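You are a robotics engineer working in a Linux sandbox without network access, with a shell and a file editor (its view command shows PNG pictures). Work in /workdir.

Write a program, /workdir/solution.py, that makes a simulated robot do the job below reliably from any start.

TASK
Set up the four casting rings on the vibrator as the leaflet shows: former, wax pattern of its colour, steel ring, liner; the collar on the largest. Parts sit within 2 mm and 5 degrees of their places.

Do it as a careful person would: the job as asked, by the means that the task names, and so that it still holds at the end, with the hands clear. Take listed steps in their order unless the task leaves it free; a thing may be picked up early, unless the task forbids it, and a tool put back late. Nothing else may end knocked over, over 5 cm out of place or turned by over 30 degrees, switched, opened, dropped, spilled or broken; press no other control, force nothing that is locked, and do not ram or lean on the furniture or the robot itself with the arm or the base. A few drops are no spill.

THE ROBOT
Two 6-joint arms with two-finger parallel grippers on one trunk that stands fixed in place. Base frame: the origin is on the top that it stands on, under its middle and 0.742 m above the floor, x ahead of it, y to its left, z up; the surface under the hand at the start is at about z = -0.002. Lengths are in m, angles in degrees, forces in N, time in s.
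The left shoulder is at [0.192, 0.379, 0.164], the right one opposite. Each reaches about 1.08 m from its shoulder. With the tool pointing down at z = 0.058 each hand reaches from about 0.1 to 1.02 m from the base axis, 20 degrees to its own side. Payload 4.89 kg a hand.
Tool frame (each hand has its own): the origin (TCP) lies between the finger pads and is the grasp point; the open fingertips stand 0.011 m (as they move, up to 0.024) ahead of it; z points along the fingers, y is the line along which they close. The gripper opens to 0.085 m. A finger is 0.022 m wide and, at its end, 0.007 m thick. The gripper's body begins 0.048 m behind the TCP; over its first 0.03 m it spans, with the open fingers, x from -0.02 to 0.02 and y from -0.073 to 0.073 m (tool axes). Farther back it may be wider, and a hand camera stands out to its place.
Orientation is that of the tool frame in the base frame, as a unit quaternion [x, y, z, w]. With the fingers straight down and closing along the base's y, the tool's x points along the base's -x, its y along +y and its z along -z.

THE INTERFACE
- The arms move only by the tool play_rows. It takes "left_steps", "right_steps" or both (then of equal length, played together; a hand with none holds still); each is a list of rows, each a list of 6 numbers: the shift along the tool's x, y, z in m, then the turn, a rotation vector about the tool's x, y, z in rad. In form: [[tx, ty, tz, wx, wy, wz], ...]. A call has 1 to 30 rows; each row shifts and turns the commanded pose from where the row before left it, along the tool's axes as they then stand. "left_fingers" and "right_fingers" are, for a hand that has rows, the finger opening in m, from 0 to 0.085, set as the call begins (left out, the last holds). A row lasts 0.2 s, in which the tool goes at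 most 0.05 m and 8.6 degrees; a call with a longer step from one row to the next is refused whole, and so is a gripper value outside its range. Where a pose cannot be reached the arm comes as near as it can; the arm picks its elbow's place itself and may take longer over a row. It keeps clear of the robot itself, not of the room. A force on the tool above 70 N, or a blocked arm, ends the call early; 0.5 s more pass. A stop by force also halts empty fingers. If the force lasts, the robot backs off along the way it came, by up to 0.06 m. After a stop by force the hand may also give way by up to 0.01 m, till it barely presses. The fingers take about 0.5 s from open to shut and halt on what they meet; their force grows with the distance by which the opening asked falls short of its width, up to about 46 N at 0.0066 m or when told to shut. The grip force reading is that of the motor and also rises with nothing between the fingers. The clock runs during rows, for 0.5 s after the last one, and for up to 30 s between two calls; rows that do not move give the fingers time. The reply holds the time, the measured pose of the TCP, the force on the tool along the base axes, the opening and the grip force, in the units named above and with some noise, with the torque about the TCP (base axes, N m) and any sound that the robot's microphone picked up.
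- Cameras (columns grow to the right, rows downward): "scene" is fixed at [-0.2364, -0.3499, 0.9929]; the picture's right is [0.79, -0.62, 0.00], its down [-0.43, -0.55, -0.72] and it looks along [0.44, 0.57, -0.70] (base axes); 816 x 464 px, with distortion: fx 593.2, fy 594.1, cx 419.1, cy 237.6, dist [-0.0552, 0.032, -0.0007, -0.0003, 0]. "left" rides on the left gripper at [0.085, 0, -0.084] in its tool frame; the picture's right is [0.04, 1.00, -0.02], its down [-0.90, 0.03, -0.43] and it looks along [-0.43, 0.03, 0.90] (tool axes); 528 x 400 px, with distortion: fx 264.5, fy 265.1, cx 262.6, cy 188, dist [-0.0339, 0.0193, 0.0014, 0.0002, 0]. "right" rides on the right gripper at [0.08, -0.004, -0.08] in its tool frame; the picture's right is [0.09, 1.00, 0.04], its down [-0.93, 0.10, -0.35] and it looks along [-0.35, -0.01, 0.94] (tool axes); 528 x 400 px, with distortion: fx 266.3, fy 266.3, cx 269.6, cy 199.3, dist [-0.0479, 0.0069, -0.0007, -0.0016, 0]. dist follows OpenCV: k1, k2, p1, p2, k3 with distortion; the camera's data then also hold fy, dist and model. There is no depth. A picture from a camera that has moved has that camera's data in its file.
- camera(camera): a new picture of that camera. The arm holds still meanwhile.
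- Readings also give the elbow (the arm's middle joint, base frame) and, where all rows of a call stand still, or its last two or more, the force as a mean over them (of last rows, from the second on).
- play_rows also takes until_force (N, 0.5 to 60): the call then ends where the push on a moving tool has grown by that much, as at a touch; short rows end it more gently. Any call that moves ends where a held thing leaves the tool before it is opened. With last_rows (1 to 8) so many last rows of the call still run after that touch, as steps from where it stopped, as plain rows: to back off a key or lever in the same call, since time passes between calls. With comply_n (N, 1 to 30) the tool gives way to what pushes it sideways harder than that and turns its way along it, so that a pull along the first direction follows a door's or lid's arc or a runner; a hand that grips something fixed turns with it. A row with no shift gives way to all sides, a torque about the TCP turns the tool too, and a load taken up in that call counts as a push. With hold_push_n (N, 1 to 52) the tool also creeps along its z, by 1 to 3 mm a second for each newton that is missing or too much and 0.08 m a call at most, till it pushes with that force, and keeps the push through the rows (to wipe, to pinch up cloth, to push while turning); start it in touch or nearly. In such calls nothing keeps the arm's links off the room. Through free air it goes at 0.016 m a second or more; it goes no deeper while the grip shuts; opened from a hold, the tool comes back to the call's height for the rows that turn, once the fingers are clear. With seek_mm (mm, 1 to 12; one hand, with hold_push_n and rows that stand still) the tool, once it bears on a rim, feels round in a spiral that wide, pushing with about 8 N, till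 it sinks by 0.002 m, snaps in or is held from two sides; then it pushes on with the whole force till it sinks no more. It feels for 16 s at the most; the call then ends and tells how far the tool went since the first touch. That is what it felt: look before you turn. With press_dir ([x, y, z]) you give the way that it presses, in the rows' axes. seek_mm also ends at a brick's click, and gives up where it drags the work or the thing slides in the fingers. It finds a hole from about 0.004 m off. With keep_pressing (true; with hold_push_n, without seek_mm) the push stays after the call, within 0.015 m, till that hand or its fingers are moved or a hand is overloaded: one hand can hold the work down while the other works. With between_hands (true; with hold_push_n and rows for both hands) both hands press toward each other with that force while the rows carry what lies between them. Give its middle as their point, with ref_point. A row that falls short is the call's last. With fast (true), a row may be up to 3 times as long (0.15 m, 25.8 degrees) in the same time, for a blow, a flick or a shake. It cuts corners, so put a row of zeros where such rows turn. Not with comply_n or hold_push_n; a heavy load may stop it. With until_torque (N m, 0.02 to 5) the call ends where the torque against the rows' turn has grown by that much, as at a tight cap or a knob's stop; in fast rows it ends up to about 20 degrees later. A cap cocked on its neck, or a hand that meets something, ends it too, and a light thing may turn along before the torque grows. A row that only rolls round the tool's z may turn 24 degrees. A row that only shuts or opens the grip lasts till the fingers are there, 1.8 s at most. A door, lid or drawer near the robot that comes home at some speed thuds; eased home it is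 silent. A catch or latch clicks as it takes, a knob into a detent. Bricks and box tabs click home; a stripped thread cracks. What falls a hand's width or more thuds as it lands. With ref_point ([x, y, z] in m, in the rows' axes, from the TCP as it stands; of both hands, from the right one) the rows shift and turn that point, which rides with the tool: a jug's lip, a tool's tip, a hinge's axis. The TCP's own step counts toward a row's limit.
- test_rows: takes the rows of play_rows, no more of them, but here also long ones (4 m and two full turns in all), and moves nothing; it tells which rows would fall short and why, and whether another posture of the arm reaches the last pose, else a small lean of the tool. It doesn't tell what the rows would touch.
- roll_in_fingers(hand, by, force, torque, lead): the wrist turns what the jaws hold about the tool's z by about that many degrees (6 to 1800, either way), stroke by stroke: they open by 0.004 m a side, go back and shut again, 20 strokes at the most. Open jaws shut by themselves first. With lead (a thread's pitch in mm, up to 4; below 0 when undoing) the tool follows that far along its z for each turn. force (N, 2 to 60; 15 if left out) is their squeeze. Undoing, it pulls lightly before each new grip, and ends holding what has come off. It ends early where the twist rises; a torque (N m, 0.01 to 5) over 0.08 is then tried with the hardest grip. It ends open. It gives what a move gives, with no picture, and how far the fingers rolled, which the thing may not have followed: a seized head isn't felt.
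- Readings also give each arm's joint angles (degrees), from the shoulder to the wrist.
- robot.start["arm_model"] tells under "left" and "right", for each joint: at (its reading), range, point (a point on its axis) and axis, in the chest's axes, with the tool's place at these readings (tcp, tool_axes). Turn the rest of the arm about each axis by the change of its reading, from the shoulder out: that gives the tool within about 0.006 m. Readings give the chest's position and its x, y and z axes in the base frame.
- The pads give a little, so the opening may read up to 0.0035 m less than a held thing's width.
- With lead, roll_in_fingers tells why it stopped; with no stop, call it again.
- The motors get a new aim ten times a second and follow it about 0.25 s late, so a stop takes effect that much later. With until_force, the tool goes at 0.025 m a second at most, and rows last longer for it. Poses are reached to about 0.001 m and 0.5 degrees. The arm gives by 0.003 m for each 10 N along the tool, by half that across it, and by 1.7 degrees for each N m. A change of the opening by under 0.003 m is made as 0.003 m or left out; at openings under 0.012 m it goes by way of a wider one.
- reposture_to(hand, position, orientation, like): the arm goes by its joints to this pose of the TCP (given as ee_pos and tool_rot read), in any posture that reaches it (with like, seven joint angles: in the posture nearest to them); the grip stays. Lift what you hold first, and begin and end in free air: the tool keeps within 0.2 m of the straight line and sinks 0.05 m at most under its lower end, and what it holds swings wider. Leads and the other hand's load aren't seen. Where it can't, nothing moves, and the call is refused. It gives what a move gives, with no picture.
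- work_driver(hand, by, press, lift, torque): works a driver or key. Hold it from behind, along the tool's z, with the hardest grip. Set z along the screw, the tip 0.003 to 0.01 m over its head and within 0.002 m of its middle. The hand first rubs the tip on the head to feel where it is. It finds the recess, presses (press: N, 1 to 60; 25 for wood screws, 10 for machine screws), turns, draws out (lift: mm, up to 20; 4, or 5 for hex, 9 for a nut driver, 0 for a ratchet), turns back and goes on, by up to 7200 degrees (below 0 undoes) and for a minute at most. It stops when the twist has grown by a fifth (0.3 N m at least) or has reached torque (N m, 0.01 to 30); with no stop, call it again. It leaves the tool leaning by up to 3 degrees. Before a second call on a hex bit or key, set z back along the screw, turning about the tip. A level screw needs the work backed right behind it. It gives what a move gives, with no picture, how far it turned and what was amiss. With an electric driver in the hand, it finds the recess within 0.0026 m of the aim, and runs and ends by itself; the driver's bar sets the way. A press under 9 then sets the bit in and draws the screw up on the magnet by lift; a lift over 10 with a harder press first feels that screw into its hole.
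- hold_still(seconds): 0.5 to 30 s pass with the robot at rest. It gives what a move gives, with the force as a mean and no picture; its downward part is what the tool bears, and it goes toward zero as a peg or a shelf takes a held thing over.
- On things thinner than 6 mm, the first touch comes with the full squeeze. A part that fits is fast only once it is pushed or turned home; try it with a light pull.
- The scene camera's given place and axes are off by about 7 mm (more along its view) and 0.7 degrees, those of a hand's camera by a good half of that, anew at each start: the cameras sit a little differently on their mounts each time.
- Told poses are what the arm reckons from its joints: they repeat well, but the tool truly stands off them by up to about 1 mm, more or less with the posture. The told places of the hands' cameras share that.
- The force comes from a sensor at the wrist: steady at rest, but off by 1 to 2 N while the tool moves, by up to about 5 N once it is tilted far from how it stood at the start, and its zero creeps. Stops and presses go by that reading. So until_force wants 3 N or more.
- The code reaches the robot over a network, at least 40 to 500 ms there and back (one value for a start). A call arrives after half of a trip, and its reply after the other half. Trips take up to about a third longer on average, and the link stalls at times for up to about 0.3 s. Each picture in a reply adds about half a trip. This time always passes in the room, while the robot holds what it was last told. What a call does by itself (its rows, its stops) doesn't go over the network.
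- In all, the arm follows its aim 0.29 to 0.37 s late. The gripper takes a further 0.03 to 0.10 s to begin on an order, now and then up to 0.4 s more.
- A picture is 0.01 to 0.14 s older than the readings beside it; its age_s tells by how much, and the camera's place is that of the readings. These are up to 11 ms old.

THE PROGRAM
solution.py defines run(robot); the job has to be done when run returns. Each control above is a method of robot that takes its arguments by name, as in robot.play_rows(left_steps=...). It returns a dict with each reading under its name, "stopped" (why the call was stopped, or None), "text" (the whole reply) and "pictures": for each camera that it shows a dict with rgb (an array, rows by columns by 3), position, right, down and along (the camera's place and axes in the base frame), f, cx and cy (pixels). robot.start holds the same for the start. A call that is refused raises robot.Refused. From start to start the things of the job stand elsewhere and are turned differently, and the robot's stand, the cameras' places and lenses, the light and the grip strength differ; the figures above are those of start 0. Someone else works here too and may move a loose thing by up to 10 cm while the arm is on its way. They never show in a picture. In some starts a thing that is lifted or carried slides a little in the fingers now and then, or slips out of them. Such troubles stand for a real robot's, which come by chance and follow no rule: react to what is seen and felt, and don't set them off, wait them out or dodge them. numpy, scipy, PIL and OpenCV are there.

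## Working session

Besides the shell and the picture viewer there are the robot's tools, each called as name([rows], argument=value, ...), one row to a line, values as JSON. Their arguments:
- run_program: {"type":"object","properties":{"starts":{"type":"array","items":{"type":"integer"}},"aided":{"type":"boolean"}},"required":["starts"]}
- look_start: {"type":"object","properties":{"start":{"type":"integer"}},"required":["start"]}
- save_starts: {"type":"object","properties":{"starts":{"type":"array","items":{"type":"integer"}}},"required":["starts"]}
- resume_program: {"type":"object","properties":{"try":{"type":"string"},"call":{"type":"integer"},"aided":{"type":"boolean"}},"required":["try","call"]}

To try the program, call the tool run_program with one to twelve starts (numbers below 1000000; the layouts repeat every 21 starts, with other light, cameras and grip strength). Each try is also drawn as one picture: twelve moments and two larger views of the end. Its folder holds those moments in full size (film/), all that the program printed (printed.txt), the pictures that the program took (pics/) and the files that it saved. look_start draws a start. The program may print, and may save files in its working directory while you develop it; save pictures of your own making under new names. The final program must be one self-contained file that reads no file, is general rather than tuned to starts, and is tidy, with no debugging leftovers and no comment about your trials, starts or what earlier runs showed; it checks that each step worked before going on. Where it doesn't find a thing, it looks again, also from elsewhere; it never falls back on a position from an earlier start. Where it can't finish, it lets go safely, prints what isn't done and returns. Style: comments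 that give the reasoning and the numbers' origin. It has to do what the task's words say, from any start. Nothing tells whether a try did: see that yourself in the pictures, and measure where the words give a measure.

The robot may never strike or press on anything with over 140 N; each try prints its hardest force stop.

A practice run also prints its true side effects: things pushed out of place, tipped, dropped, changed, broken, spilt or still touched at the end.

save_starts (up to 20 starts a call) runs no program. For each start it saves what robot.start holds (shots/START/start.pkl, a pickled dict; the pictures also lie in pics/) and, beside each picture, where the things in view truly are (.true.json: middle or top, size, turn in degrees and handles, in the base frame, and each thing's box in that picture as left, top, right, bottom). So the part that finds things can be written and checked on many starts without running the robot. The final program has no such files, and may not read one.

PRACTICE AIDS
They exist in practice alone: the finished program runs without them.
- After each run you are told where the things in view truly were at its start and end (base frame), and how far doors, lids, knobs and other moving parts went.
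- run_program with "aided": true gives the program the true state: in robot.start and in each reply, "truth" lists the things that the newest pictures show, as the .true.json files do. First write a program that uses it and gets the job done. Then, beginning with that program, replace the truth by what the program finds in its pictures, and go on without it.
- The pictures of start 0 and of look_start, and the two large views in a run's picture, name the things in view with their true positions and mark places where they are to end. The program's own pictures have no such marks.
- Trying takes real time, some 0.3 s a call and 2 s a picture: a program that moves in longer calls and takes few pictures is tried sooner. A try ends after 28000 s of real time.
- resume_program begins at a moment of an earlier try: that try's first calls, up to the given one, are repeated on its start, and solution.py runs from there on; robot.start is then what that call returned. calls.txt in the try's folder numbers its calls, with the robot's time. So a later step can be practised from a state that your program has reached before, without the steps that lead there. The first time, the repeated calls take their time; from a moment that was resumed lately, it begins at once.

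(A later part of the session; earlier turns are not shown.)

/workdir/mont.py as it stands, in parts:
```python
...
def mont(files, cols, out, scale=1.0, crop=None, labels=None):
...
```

View /workdir/tmp/a.png

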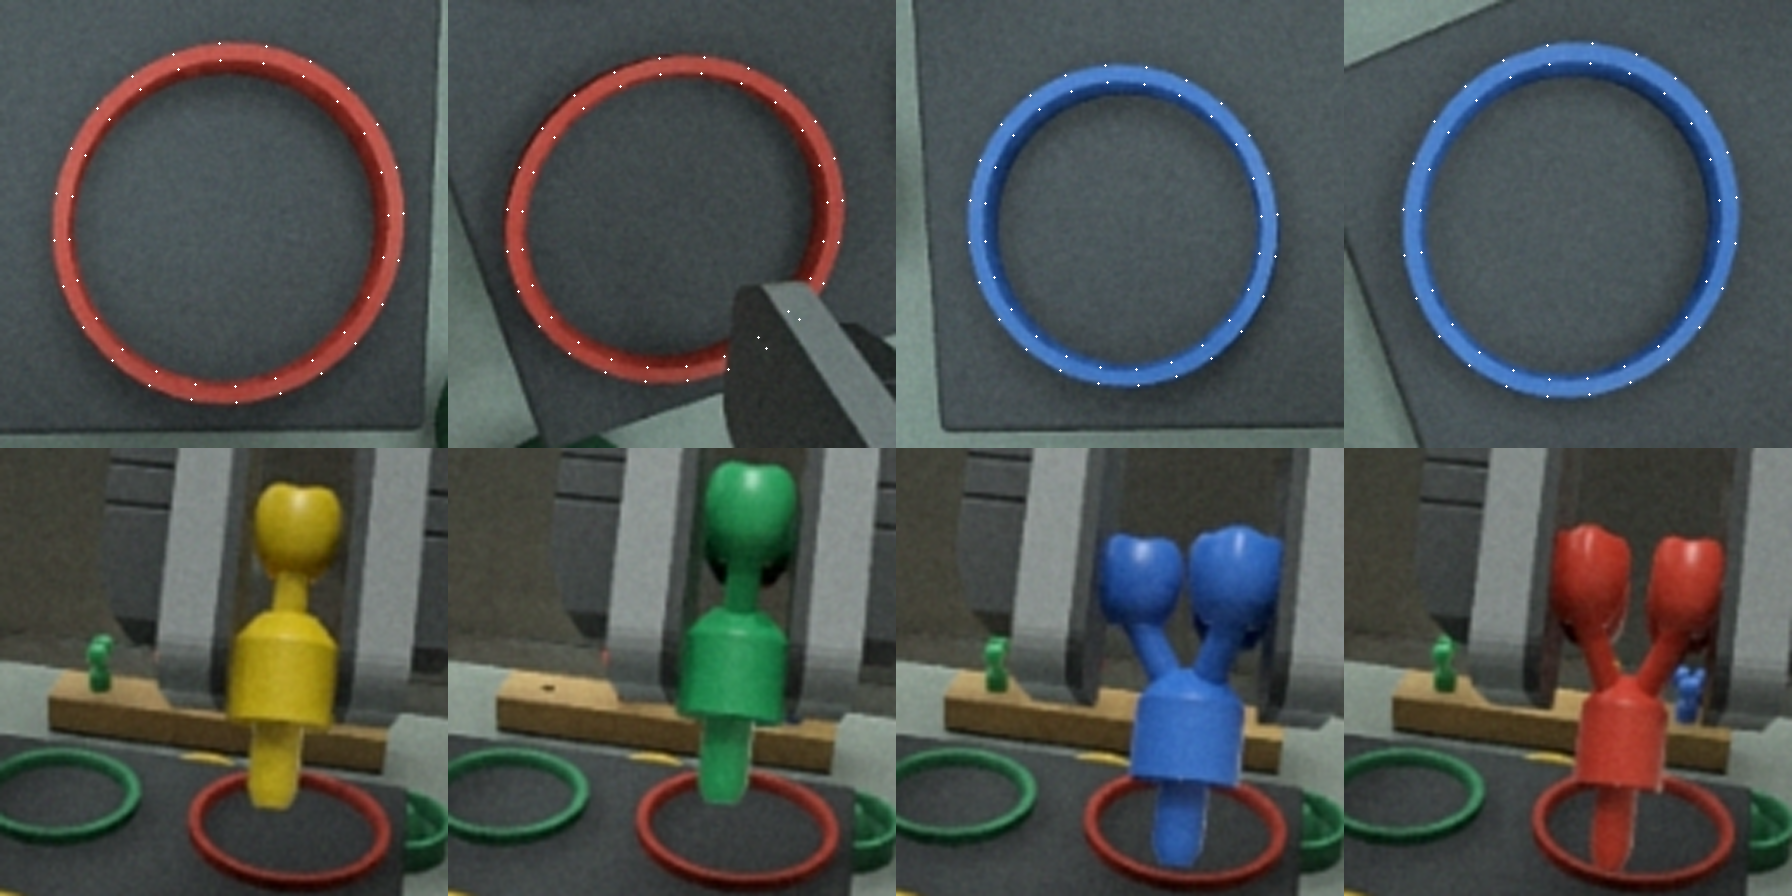

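```bash
cd /workdir && ls && cat base_dev.py && cat kin0.py
```

```text
base_dev.py
kin0.py
meas1.py
meas2.py
mont.py
pics
runs
shots
solution.py
src
start0
tmp
vis0.py
import numpy as np, pickle, os, time, sys
from scipy.spatial.transform import Rotation as Ro
R0=np.diag([-1.,1.,-1.])
def ori(yaw=0,tilt=0,roll=0):
    return Ro.from_euler('z',yaw,degrees=True).as_matrix()@R0@Ro.from_euler('y',tilt,degrees=True).as_matrix()@Ro.from_euler('x',roll,degrees=True).as_matrix()
def tip(w): return .011+np.sqrt(.0575**2-(w/2-.0057)**2)-.044
class Dev:
    def __init__(s,robot):
        s.r=robot; s.last=robot.start; s.log=[]; sys.stdout=open('out.txt','w',buffering=1)
    def meas(s,h): return np.array(s.last[h+'_ee_pos']),Ro.from_quat(s.last[h+'_tool_rot']).as_matrix()
    def rows(s,h,p,R,step=0.04,ang=8):
        p0,Ra=s.meas(h); p=np.array(p,float)
        rv=Ro.from_matrix(Ra.T@R).as_rotvec() if R is not None else np.zeros(3)
        n=int(max(1,np.ceil(np.linalg.norm(p-p0)/step),np.ceil(np.degrees(np.linalg.norm(rv))/ang)))
        out=[]
        for i in range(n):
            Ri=Ra@Ro.from_rotvec(rv*i/n).as_matrix()
            out.append(list(map(float,Ri.T@(p-p0)/n))+list(map(float,rv/n)))
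        return out
    def go(s,h,p,R,step=0.04,fingers=None,**kw):
        rows=s.rows(h,p,R,step)
        if fingers is not None: kw[h+'_fingers']=float(fingers)
        for i in range(0,len(rows),30):
            s.last=s.r.play_rows(**{h+'_steps':rows[i:i+30]},**kw)
            if s.last['stopped']: break
        pm,Rm=s.meas(h)
        print(h,'t',s.last['time'],'to',np.round(p,4),'err',np.round((pm-p)*1000,2),(s.last['stopped'] or '')[:60],s.last[h+'_force'],s.last[h+'_grip_width'],s.last[h+'_grasp_force'])
        return s.last
    def fing(s,h,w):
        s.last=s.r.play_rows(**{h+'_steps':[[0]*6]*2,h+'_fingers':float(w)}); return s.last[h+'_grip_width'],s.last[h+'_grasp_force']
    def pic(s,h,tag=''):
        o=s.r.camera(camera=h); s.log.append((tag,h,o,s.last)); return o
    def save(s): pickle.dump(s.log,open('log.pkl','wb'))
import numpy as np
UP=np.array([0,0,1.])
SIDE={'left':-1,'right':1}
def ik(h,p,R):
    s=SIDE[h]; b=np.array([.06,-.42*s,.164]); t=R[:,2]; w3=p-.2421*t; d=w3-b; r=np.hypot(d[0],d[1])
    if r<.135: return None
    ph=np.arctan2(d[1],d[0])-np.arcsin(s*.134/r); u=np.array([np.cos(ph),np.sin(ph),0]); n=np.cross(UP,u)
    a=np.cross(t,n); a/=np.linalg.norm(a); w2=w3-.1*a; w1=w2-s*.127*n
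    x=(w1-b)@u; z=w1[2]-b[2]; c=(x*x+z*z-.425**2-.392**2)/(2*.425*.392)
    if abs(c)>1: return None
    q3=np.arccos(c); q2=np.arctan2(x,z)-np.arctan2(.392*np.sin(q3),.425+.392*c)
    e1=np.sin(q2)*u+np.cos(q2)*UP; e2=np.sin(q2+q3)*u+np.cos(q2+q3)*UP; m=s*n
    sh=b+.138*m; el=b+.007*m+.425*e1
    caps={'base':(b-.1*UP,b+.02*UP,.06),'shoulder':(sh-.1*m,sh+.02*m,.06),'upper':(sh,sh+.4*e1,.05),'elbow':(el+.02*m,el+.14*m,.055),
     'fore':(el+.01*e2,el+.39*e2,.038),'w1':(w1-.02*m,w1+.12*m,.04),'w2':(w2-.02*a,w2+.1*a,.04),'w3':(w3-.02*t,w3+.1*t,.04),
     'grip':(w3+.1*t,p-.085*t,.04),'cam':(p+R@[.085,0,-.09],p+R@[.085,0.001,-.09],.03),'kn':(p+R@[0,-.055,-.06],p+R@[0,.055,-.06],.02)}
    return caps
def sd(A,B):
    t=np.linspace(0,1,60)[:,None]; P=A[0]+t*(A[1]-A[0]); d=B[1]-B[0]; k=np.clip((P-B[0])@d/(d@d),0,1)
    return np.linalg.norm(P-B[0]-k[:,None]*d,axis=1).min()-A[2]-B[2]
def selfgap(c):
    return sorted((round(sd(c[a],c[b])*1000,1).item(),a,b) for a in('base','shoulder','upper') for b in('w1','w2','w3','grip','cam','kn'))[:2]
```

```bash
cd /workdir && cat vis0.py && cat meas1.py && cat meas2.py && cat mont.py && ls runs runs/005_start7 shots/0
```

```text
import numpy as np, cv2, pickle
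from scipy.spatial.transform import Rotation as Ro
from scipy.special import erf
from scipy.optimize import least_squares
UP=np.array([0,0,1.])
class View:
    def __init__(s,c):
        s.rgb=c['rgb'].astype(np.float32); s.p0=np.array(c['position'],float)
        s.R0=Ro.from_matrix(np.array([c['right'],c['down'],c['along']]).T).as_matrix()
        s.f=np.array([c['f'],c['fy']]); s.c=np.array([c['cx'],c['cy']]); s.d=np.array(c['dist'],float); s.fix(np.zeros(6))
    def fix(s,x):
        s.p=s.p0+s.R0@x[:3]; s.R=s.R0@Ro.from_rotvec(x[3:6]).as_matrix()
    def project(s,P):
        X=(np.asarray(P)-s.p)@s.R; z=np.maximum(X[...,2],1e-3); x=X[...,0]/z; y=X[...,1]/z
        r2=np.minimum(x*x+y*y,2.0); k1,k2,p1,p2,k3=s.d; k=1+r2*(k1+r2*(k2+r2*k3))
        return np.stack([x*k+2*p1*x*y+p2*(r2+2*x*x),y*k+p1*(r2+2*y*y)+2*p2*x*y],-1)*s.f+s.c
    def local(s,uv):
        K=np.array([[s.f[0],0,s.c[0]],[0,s.f[1],s.c[1]],[0,0,1]])
        n=cv2.undistortPointsIter(np.asarray(uv,float).reshape(-1,1,2),K,s.d,None,None,(3,20,1e-9))[:,0]
        return np.c_[n,np.ones(len(n))]
    def sample(s,uv,im=None):
        im=s.rgb if im is None else im
        sh=uv.shape[:-1]; m=uv.reshape(-1,sh[-1],2).astype(np.float32)
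        return cv2.remap(im,m,None,cv2.INTER_CUBIC,borderMode=cv2.BORDER_REPLICATE).reshape(sh+im.shape[2:])
    def ok(s,uv):
        return (uv[...,0]>6)&(uv[...,0]<521)&(uv[...,1]>6)&(uv[...,1]<393)&~((uv[...,1]>225)&(np.abs(uv[...,0]-255)>70))
def circ(c,r,n):
    a=np.arange(n)*2*np.pi/n
    return c+r*np.stack([np.cos(a),np.sin(a),0*a],-1)
def band(v,c,ri,ro,sig=0.9,n=48,sub=3,pad=2.5):
    a=v.project(circ(c,ri,n*sub)); b=v.project(circ(c,ro,n*sub)); m=(a+b)/2
    t=np.roll(m,-1,0)-np.roll(m,1,0); nr=np.stack([t[:,1],-t[:,0]],-1); nr/=np.linalg.norm(nr,axis=1)[:,None]+1e-9
    h=((b-a)*nr).sum(1)/2; nr*=np.sign(h)[:,None]; h=np.abs(h)
    L=min(h.max(),12)+pad+1; x=np.arange(-np.ceil(L*2),np.ceil(L*2)+1)/2
    I=v.sample(m[:,None]+nr[:,None]*x[None,:,None]).reshape(n,sub,len(x),3).mean(1)
    m=m[sub//2::sub]; nr=nr[sub//2::sub]; h=h[sub//2::sub,None]
    w=np.clip(h+pad+.5-np.abs(x),0,1)[...,None]
    u=np.stack([x+h,x-h],-1)/sig
    B=np.concatenate([np.ones_like(u[...,:1]),.5*erf(u/2**.5)],-1)*w
    G=np.exp(-u*u/2)/(sig*2.5066)*w
    Bi=np.linalg.solve(B.transpose(0,2,1)@B+1e-6*np.eye(3),B.transpose(0,2,1))
    co=Bi@(I*w); res=I*w-B@co
    J=-G@co[:,1:]; J-=B@(Bi@J)
    info=(J*J).sum((1,2))+1e-6; d=(J*res).sum((1,2))/info
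    var=((res*res).sum((1,2))-info*d*d)/(w*w).sum((1,2))/3
    sd=np.sqrt((var+2)*6/info+0.08**2)
    good=v.ok(m)&(sd<0.8)
    return (m+nr*np.clip(d,-1.2,1.2)[:,None])[good],sd[good],var[good]
def ridge(v,c,r,span=0.006,step=0.0005,sc=1.3):
    g=cv2.GaussianBlur(np.log(v.rgb.max(2)+10),(0,0),sc)
    H=np.stack([cv2.Sobel(g,-1,2,0,ksize=3),cv2.Sobel(g,-1,1,1,ksize=3),cv2.Sobel(g,-1,0,2,ksize=3)],-1)/4
    H/=np.sqrt(H[...,0]**2+2*H[...,1]**2+H[...,2]**2+0.01**2)[...,None]
    o=np.arange(-span,span+1e-9,step); O=np.stack(np.meshgrid(o,o,[0]),-1).reshape(-1,3)
    m=v.project(circ(c,r,64)[None]+O[:,None]); t=np.roll(m,-1,1)-np.roll(m,1,1); t/=np.linalg.norm(t,axis=-1)[...,None]+1e-9
    h=v.sample(m,H); S=(-(h[...,0]*t[...,1]**2-2*h[...,1]*t[...,0]*t[...,1]+h[...,2]*t[...,0]**2)*v.ok(m)).mean(1)
    return c+O[S.argmax()],S.max()
def resid(v,loc,c,r):
    d=loc@v.R.T; k=(c[2]-v.p[2])/d[:,2]; Q=v.p+d*k[:,None]-c; rad=np.linalg.norm(Q,axis=1); e=Q/rad[:,None]
    g=(e-UP*((e*d).sum(1)/d[:,2])[:,None])*k[:,None]
    return (rad-r)/np.linalg.norm((g@v.R)[:,:2],axis=1)*v.f[0]
def track(v,c,ri,ro,sig=0.9,it=5,n=48):
    c=np.array(c,float); r=(ri+ro)/2
    for i in range(it):
        uv,sd,var=band(v,c,ri,ro,sig,n=n)
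        if len(uv)<n*0.7: return None
        loc=v.local(uv); c0=c.copy()
        c=c0+least_squares(lambda x:np.r_[resid(v,loc,c0+x/1000,r)/sd,x[2]/3],np.zeros(3),loss='soft_l1').x/1000
    return c,loc,sd,np.median(var),np.sqrt(np.mean(resid(v,loc,c,r)**2))
from vis0 import *
import sys
np.set_printoptions(precision=2,suppress=True,linewidth=200)
for s in (8,7,13):
    L=pickle.load(open(f'runs/005_start{s}/log.pkl','rb')); T,_=pickle.load(open(f'runs/005_start{s}/tests.pkl','rb'))
    V=[View(o['pictures'][h]) for tag,h,o,last in L]
    C={}
    for n,t in T.items():
        if n.split()[-1] not in('former','ring','collar','liner'): continue
        z0,z1=t['foot_top_z']; ro=t['size'][0]/2
        w={'former':.003,'ring':.0018,'liner':.0015,'collar':.003}[n.split()[-1]]
        C[n]=[np.r_[t['centre'][:2],z0+(z1-z0)*(.7 if 'former' in n else 1)],ro-w/2,w]
        if 'former' in n: C[n+' cone']=[np.r_[t['centre'][:2],z1],.0034,.0018]
    x=np.zeros(7); sig=0.9
    for rnd in range(4):
        obs=[]; names=[n for n in C if rnd>0 or 'cone' not in n]
        for i,v in enumerate(V):
            for j,n in enumerate(names):
                c,r,w=C[n]
                if v.ok(v.project(circ(c,r,16))).mean()<.9 or ('cone' in n and np.linalg.norm(c-v.p)>0.24): continue
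                if rnd<2:
                    c,S=ridge(v,c,r,span=.008 if rnd==0 else .002)
                    if S<0.4: continue
                t=track(v,c,r-w/2,r+w/2,sig,it=3,n=16 if 'cone' in n else 48)
                if t and t[4]<0.4: obs.append((i,j,t[1],t[2],t[0]))
        def f(p):
            for v in V: v.fix(p[:6]/1000)
            return np.concatenate([resid(V[i],loc*[1+p[6]/1000,1+p[6]/1000,1],C[names[j]][0]+p[7+4*j:10+4*j]/1000,C[names[j]][1]+p[10+4*j]/1000)/np.hypot(sd,.2) for i,j,loc,sd,_ in obs]+[p/20])
        o=least_squares(f,np.r_[x,np.zeros(4*len(names))],loss='soft_l1',max_nfev=12); p=o.x; x=p[:7]; f(p)
        for j,n in enumerate(names): C[n][0]=C[n][0]+p[7+4*j:10+4*j]/1000; C[n][1]+=p[10+4*j]/1000
        if rnd in(1,2):
            near=[ob for ob in obs if np.linalg.norm(ob[4]-V[ob[0]].p)<0.22]
            def cost(obl,w,sg): return np.mean([np.log(band(V[i],c,C[names[j]][1]-(w or C[names[j]][2])/2,C[names[j]][1]+(w or C[names[j]][2])/2,sg)[2]).mean() for i,j,_,_,c in obl])
            sig=min(np.arange(.4,1.6,.1),key=lambda sg:cost(near,None,sg))
            for j,n in enumerate(names):
                obl=[ob for ob in near if ob[1]==j]
                if obl: C[n][2]=min(np.arange(.001,.0042,.0001),key=lambda w:cost(obl,w,sig))
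    print(s,'fix',x,'rms',np.sqrt(np.mean(o.fun**2)),'sig',sig,len(obs))
    zt=np.mean([t['centre'][2]-t['size'][2]/2 for n,t in T.items() if n in C])
    for j,n in enumerate(names):
        c,r,w=C[n]; t=T[n.replace(' cone','')]
        print(f'{n:26s} n={sum(ob[1]==j for ob in obs):2d} dxy',(c[:2]-t['centre'][:2])*1000,f'h {(c[2]-zt)*1000:.2f} rmid {r*1000:.2f} w {w*1000:.1f} OD {(2*r+w)*1000:.2f} ID {(2*r-w)*1000:.2f}',t['size'][::2])
    pickle.dump((x,C,zt,sig),open(f'tmp/ba{s}.pkl','wb'))
from vis0 import *
np.set_printoptions(precision=2,suppress=True,linewidth=200)
from mont import *
ims=[]
for s,sc in ((8,1.049),(7,.985)):
    L=pickle.load(open(f'runs/005_start{s}/log.pkl','rb')); T,_=pickle.load(open(f'runs/005_start{s}/tests.pkl','rb')); x,C0,zt,sig=pickle.load(open(f'tmp/ba{s}.pkl','rb'))
    V=[View(o['pictures'][h]) for tag,h,o,last in L]
    for v in V: v.fix(x[:6]/1000)
    t=T['plaster vibrator']; Rz=Ro.from_euler('z',t['yaw']+90,degrees=True).as_matrix(); c0=np.r_[t['centre'][:2],zt]
    for n,ox,oy,Ro_ in (('red',1,1,25),('blue',1,-1,21.8),('green',-1,1,18.6),('yellow',-1,-1,15.4)):
        c=c0+Rz@[ox*.04*sc,oy*.04*sc,.063*sc]; 
        best=max(((ridge(V[2],c,r,.012,.001),r) for r in (Ro_+np.arange(5,9,.5))*sc/1000),key=lambda a:a[0][1]); c=best[0][0]; r=best[1]; w=.003
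        for rnd in range(3):
            obs=[(v,)+t_ for v in V[:14] for t_ in [track(v,c,r-w/2,r+w/2,sig,it=3)] if t_ and t_[4]<.4]
            o=least_squares(lambda p:np.concatenate([resid(ob[0],ob[2],c+p[:3]/1000,r+p[3]/1000) for ob in obs]),np.zeros(4),loss='soft_l1',f_scale=.2); c=c+o.x[:3]/1000; r+=o.x[3]/1000
            w=min(np.arange(.001,.005,.0001),key=lambda w:np.mean([np.log(band(ob[0],ob[1],r-w/2,r+w/2,sig)[2]).mean() for ob in obs]))
        print(s,n,len(obs),Rz.T@(c-c0)/sc*1000,f'rmid-Ro {r/sc*1000-Ro_:.2f} w {w/sc*1000:.2f} rms {o.fun.std():.2f}')
        if s==7 and n in('red','blue'):
            for k in (7,10):
                v=V[k]; u=v.project(c).astype(int); x0,y0=max(u[0]-70,0),max(u[1]-70,0); im=cv2.resize(v.rgb[y0:y0+140,x0:x0+140,::-1],None,fx=3.2,fy=3.2,interpolation=cv2.INTER_CUBIC).clip(0,255).astype(np.uint8)
                for rr in (r-w/2,r+w/2):
                    for q in v.project(circ(c,rr,24)): cv2.circle(im,tuple(np.int32(np.round((q-[x0,y0]+.5)*3.2-.5))),1,(255,255,255),-1)
                ims.append(im)
L=pickle.load(open('runs/007_start7/log.pkl','rb'))
ims+=[cv2.resize(o['pictures'][h]['rgb'][110:240,190:320,::-1],None,fx=3.45,fy=3.45,interpolation=cv2.INTER_CUBIC) for tag,h,o,last in L if h=='right' and 'wax' in tag][1::2]
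mont(ims,4,'tmp/a.png')
import sys, cv2, numpy as np
def mont(files, cols, out, scale=1.0, crop=None, labels=None):
    ims=[]
    for i,f in enumerate(files):
        im=cv2.imread(f) if isinstance(f,str) else f
        if crop: im=im[crop[1]:crop[3],crop[0]:crop[2]]
        if scale!=1: im=cv2.resize(im,None,fx=scale,fy=scale,interpolation=cv2.INTER_CUBIC if scale>1 else cv2.INTER_AREA)
        im=im.copy()
        if labels: cv2.putText(im,str(labels[i]),(3,14),0,0.5,(0,255,255),1)
        ims.append(im)
    h=max(i.shape[0] for i in ims); w=max(i.shape[1] for i in ims)
    rows=(len(ims)+cols-1)//cols
    o=np.zeros((rows*h,cols*w,3),np.uint8)
    for k,i in enumerate(ims):
        o[k//cols*h:k//cols*h+i.shape[0],k%cols*w:k%cols*w+i.shape[1]]=i
    cv2.imwrite(out,o)
runs:
003_start9
004_start9
005_start13
005_start7
005_start8
006_start7
007_start0
007_start13
007_start7
007_start9
008_start13
008_start7
008_start8

runs/005_start7:
calls.txt
film
film.png
log.pkl
pics
printed.txt
solution.py
tests.pkl

shots/0:
pics
start.pkl
```

View /workdir/start0/pics/000_scene.png

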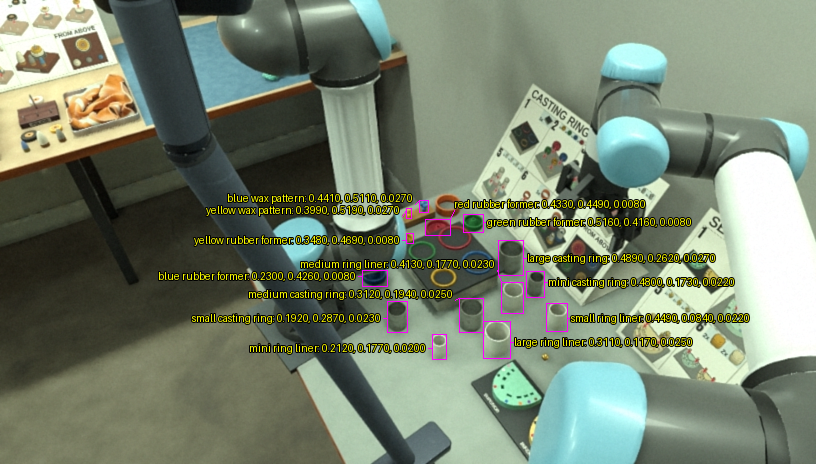

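```bash
cd /workdir && python -c "
import pickle,numpy as np
from mont import *
L=pickle.load(open('runs/005_start8/log.pkl','rb'))
ims=[np.ascontiguousarray(o['pictures'][h]['rgb'][...,::-1]) for tag,h,o,last in L[:9]]
mont(ims,3,'tmp/a.png',labels=[str(l[0]) for l in L[:9]])
T,_=pickle.load(open('runs/005_start8/tests.pkl','rb'))
for k,v in T.items(): print(k,v)
"; ls shots/0/pics
```

```text
red rubber former {'name': 'red rubber former', 'centre': [0.408, 0.465, 0.004], 'size': [0.061, 0.061, 0.02], 'yaw': -97.0, 'tilt': 0, 'foot_top_z': [-0.006, 0.014]}
red wax pattern {'name': 'red wax pattern', 'centre': [0.33, 0.539, 0.023], 'size': [0.028, 0.028, 0.034], 'yaw': -97.0, 'tilt': 0, 'foot_top_z': [0.006, 0.04]}
large casting ring {'name': 'large casting ring', 'centre': [0.449, 0.194, 0.023], 'size': [0.053, 0.053, 0.057], 'yaw': -97.0, 'tilt': 0, 'foot_top_z': [-0.006, 0.051]}
large ring liner {'name': 'large ring liner', 'centre': [0.275, 0.208, 0.021], 'size': [0.048, 0.048, 0.054], 'yaw': -96.0, 'tilt': 0, 'foot_top_z': [-0.006, 0.048]}
blue wax pattern {'name': 'blue wax pattern', 'centre': [0.414, 0.528, 0.023], 'size': [0.02, 0.022, 0.034], 'yaw': -97.0, 'tilt': 0, 'foot_top_z': [0.006, 0.04]}
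medium casting ring {'name': 'medium casting ring', 'centre': [0.2, 0.294, 0.021], 'size': [0.046, 0.046, 0.054], 'yaw': -82.0, 'tilt': 0, 'foot_top_z': [-0.006, 0.048]}
medium ring liner {'name': 'medium ring liner', 'centre': [0.34, 0.131, 0.019], 'size': [0.041, 0.041, 0.051], 'yaw': -120.0, 'tilt': 0, 'foot_top_z': [-0.006, 0.045]}
green rubber former {'name': 'green rubber former', 'centre': [0.483, 0.407, 0.004], 'size': [0.048, 0.048, 0.02], 'yaw': -85.0, 'tilt': 0, 'foot_top_z': [-0.006, 0.014]}
small casting ring {'name': 'small casting ring', 'centre': [0.179, 0.227, 0.019], 'size': [0.039, 0.039, 0.051], 'yaw': -105.0, 'tilt': 0, 'foot_top_z': [-0.006, 0.045]}
small ring liner {'name': 'small ring liner', 'centre': [0.459, 0.127, 0.018], 'size': [0.035, 0.035, 0.047], 'yaw': -96.0, 'tilt': 0, 'foot_top_z': [-0.006, 0.041]}
yellow rubber former {'name': 'yellow rubber former', 'centre': [0.338, 0.464, 0.004], 'size': [0.041, 0.041, 0.02], 'yaw': -102.0, 'tilt': 0, 'foot_top_z': [-0.006, 0.014]}
yellow wax pattern {'name': 'yellow wax pattern', 'centre': [0.372, 0.534, 0.023], 'size': [0.012, 0.012, 0.034], 'yaw': -97.0, 'tilt': 0, 'foot_top_z': [0.006, 0.04]}
mini casting ring {'name': 'mini casting ring', 'centre': [0.357, 0.195, 0.018], 'size': [0.032, 0.032, 0.047], 'yaw': -123.0, 'tilt': 0, 'foot_top_z': [-0.006, 0.041]}
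mini ring liner {'name': 'mini ring liner', 'centre': [0.161, 0.14, 0.016], 'size': [0.028, 0.028, 0.044], 'yaw': -128.0, 'tilt': 0, 'foot_top_z': [-0.006, 0.038]}
orange overflow collar {'name': 'orange overflow collar', 'centre': [0.492, 0.517, 0.006], 'size': [0.061, 0.061, 0.023], 'yaw': 172.0, 'tilt': 0, 'foot_top_z': [-0.006, 0.017]}
gold crown {'name': 'gold crown', 'centre': [0.356, 0.051, -0.002], 'size': [0.01, 0.01, 0.008], 'yaw': -97.0, 'tilt': 0, 'foot_top_z': [-0.006, 0.003]}
green wax pattern {'name': 'green wax pattern', 'centre': [0.289, 0.544, 0.023], 'size': [0.02, 0.012, 0.034], 'yaw': -97.0, 'tilt': 0, 'foot_top_z': [0.006, 0.04]}
blue rubber former {'name': 'blue rubber former', 'centre': [0.202, 0.495, 0.004], 'size': [0.055, 0.055, 0.02], 'yaw': -82.0, 'tilt': 0, 'foot_top_z': [-0.006, 0.014]}
casting ring leaflet {'name': 'casting ring leaflet', 'centre': [0.62, 0.251, 0.13], 'size': [0.429, 0.197, 0.271], 'yaw': -97.0, 'tilt': 0, 'foot_top_z': [-0.006, 0.265]}
plaster vibrator {'name': 'plaster vibrator', 'centre': [0.338, 0.337, 0.027], 'size': [0.177, 0.168, 0.066], 'yaw': -97.0, 'tilt': 0, 'foot_top_z': [-0.006, 0.06]}
000_left.json
000_left.png
000_left.true.json
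000_right.json
000_right.png
000_right.true.json
000_scene.json
000_scene.png
000_scene.true.json
```

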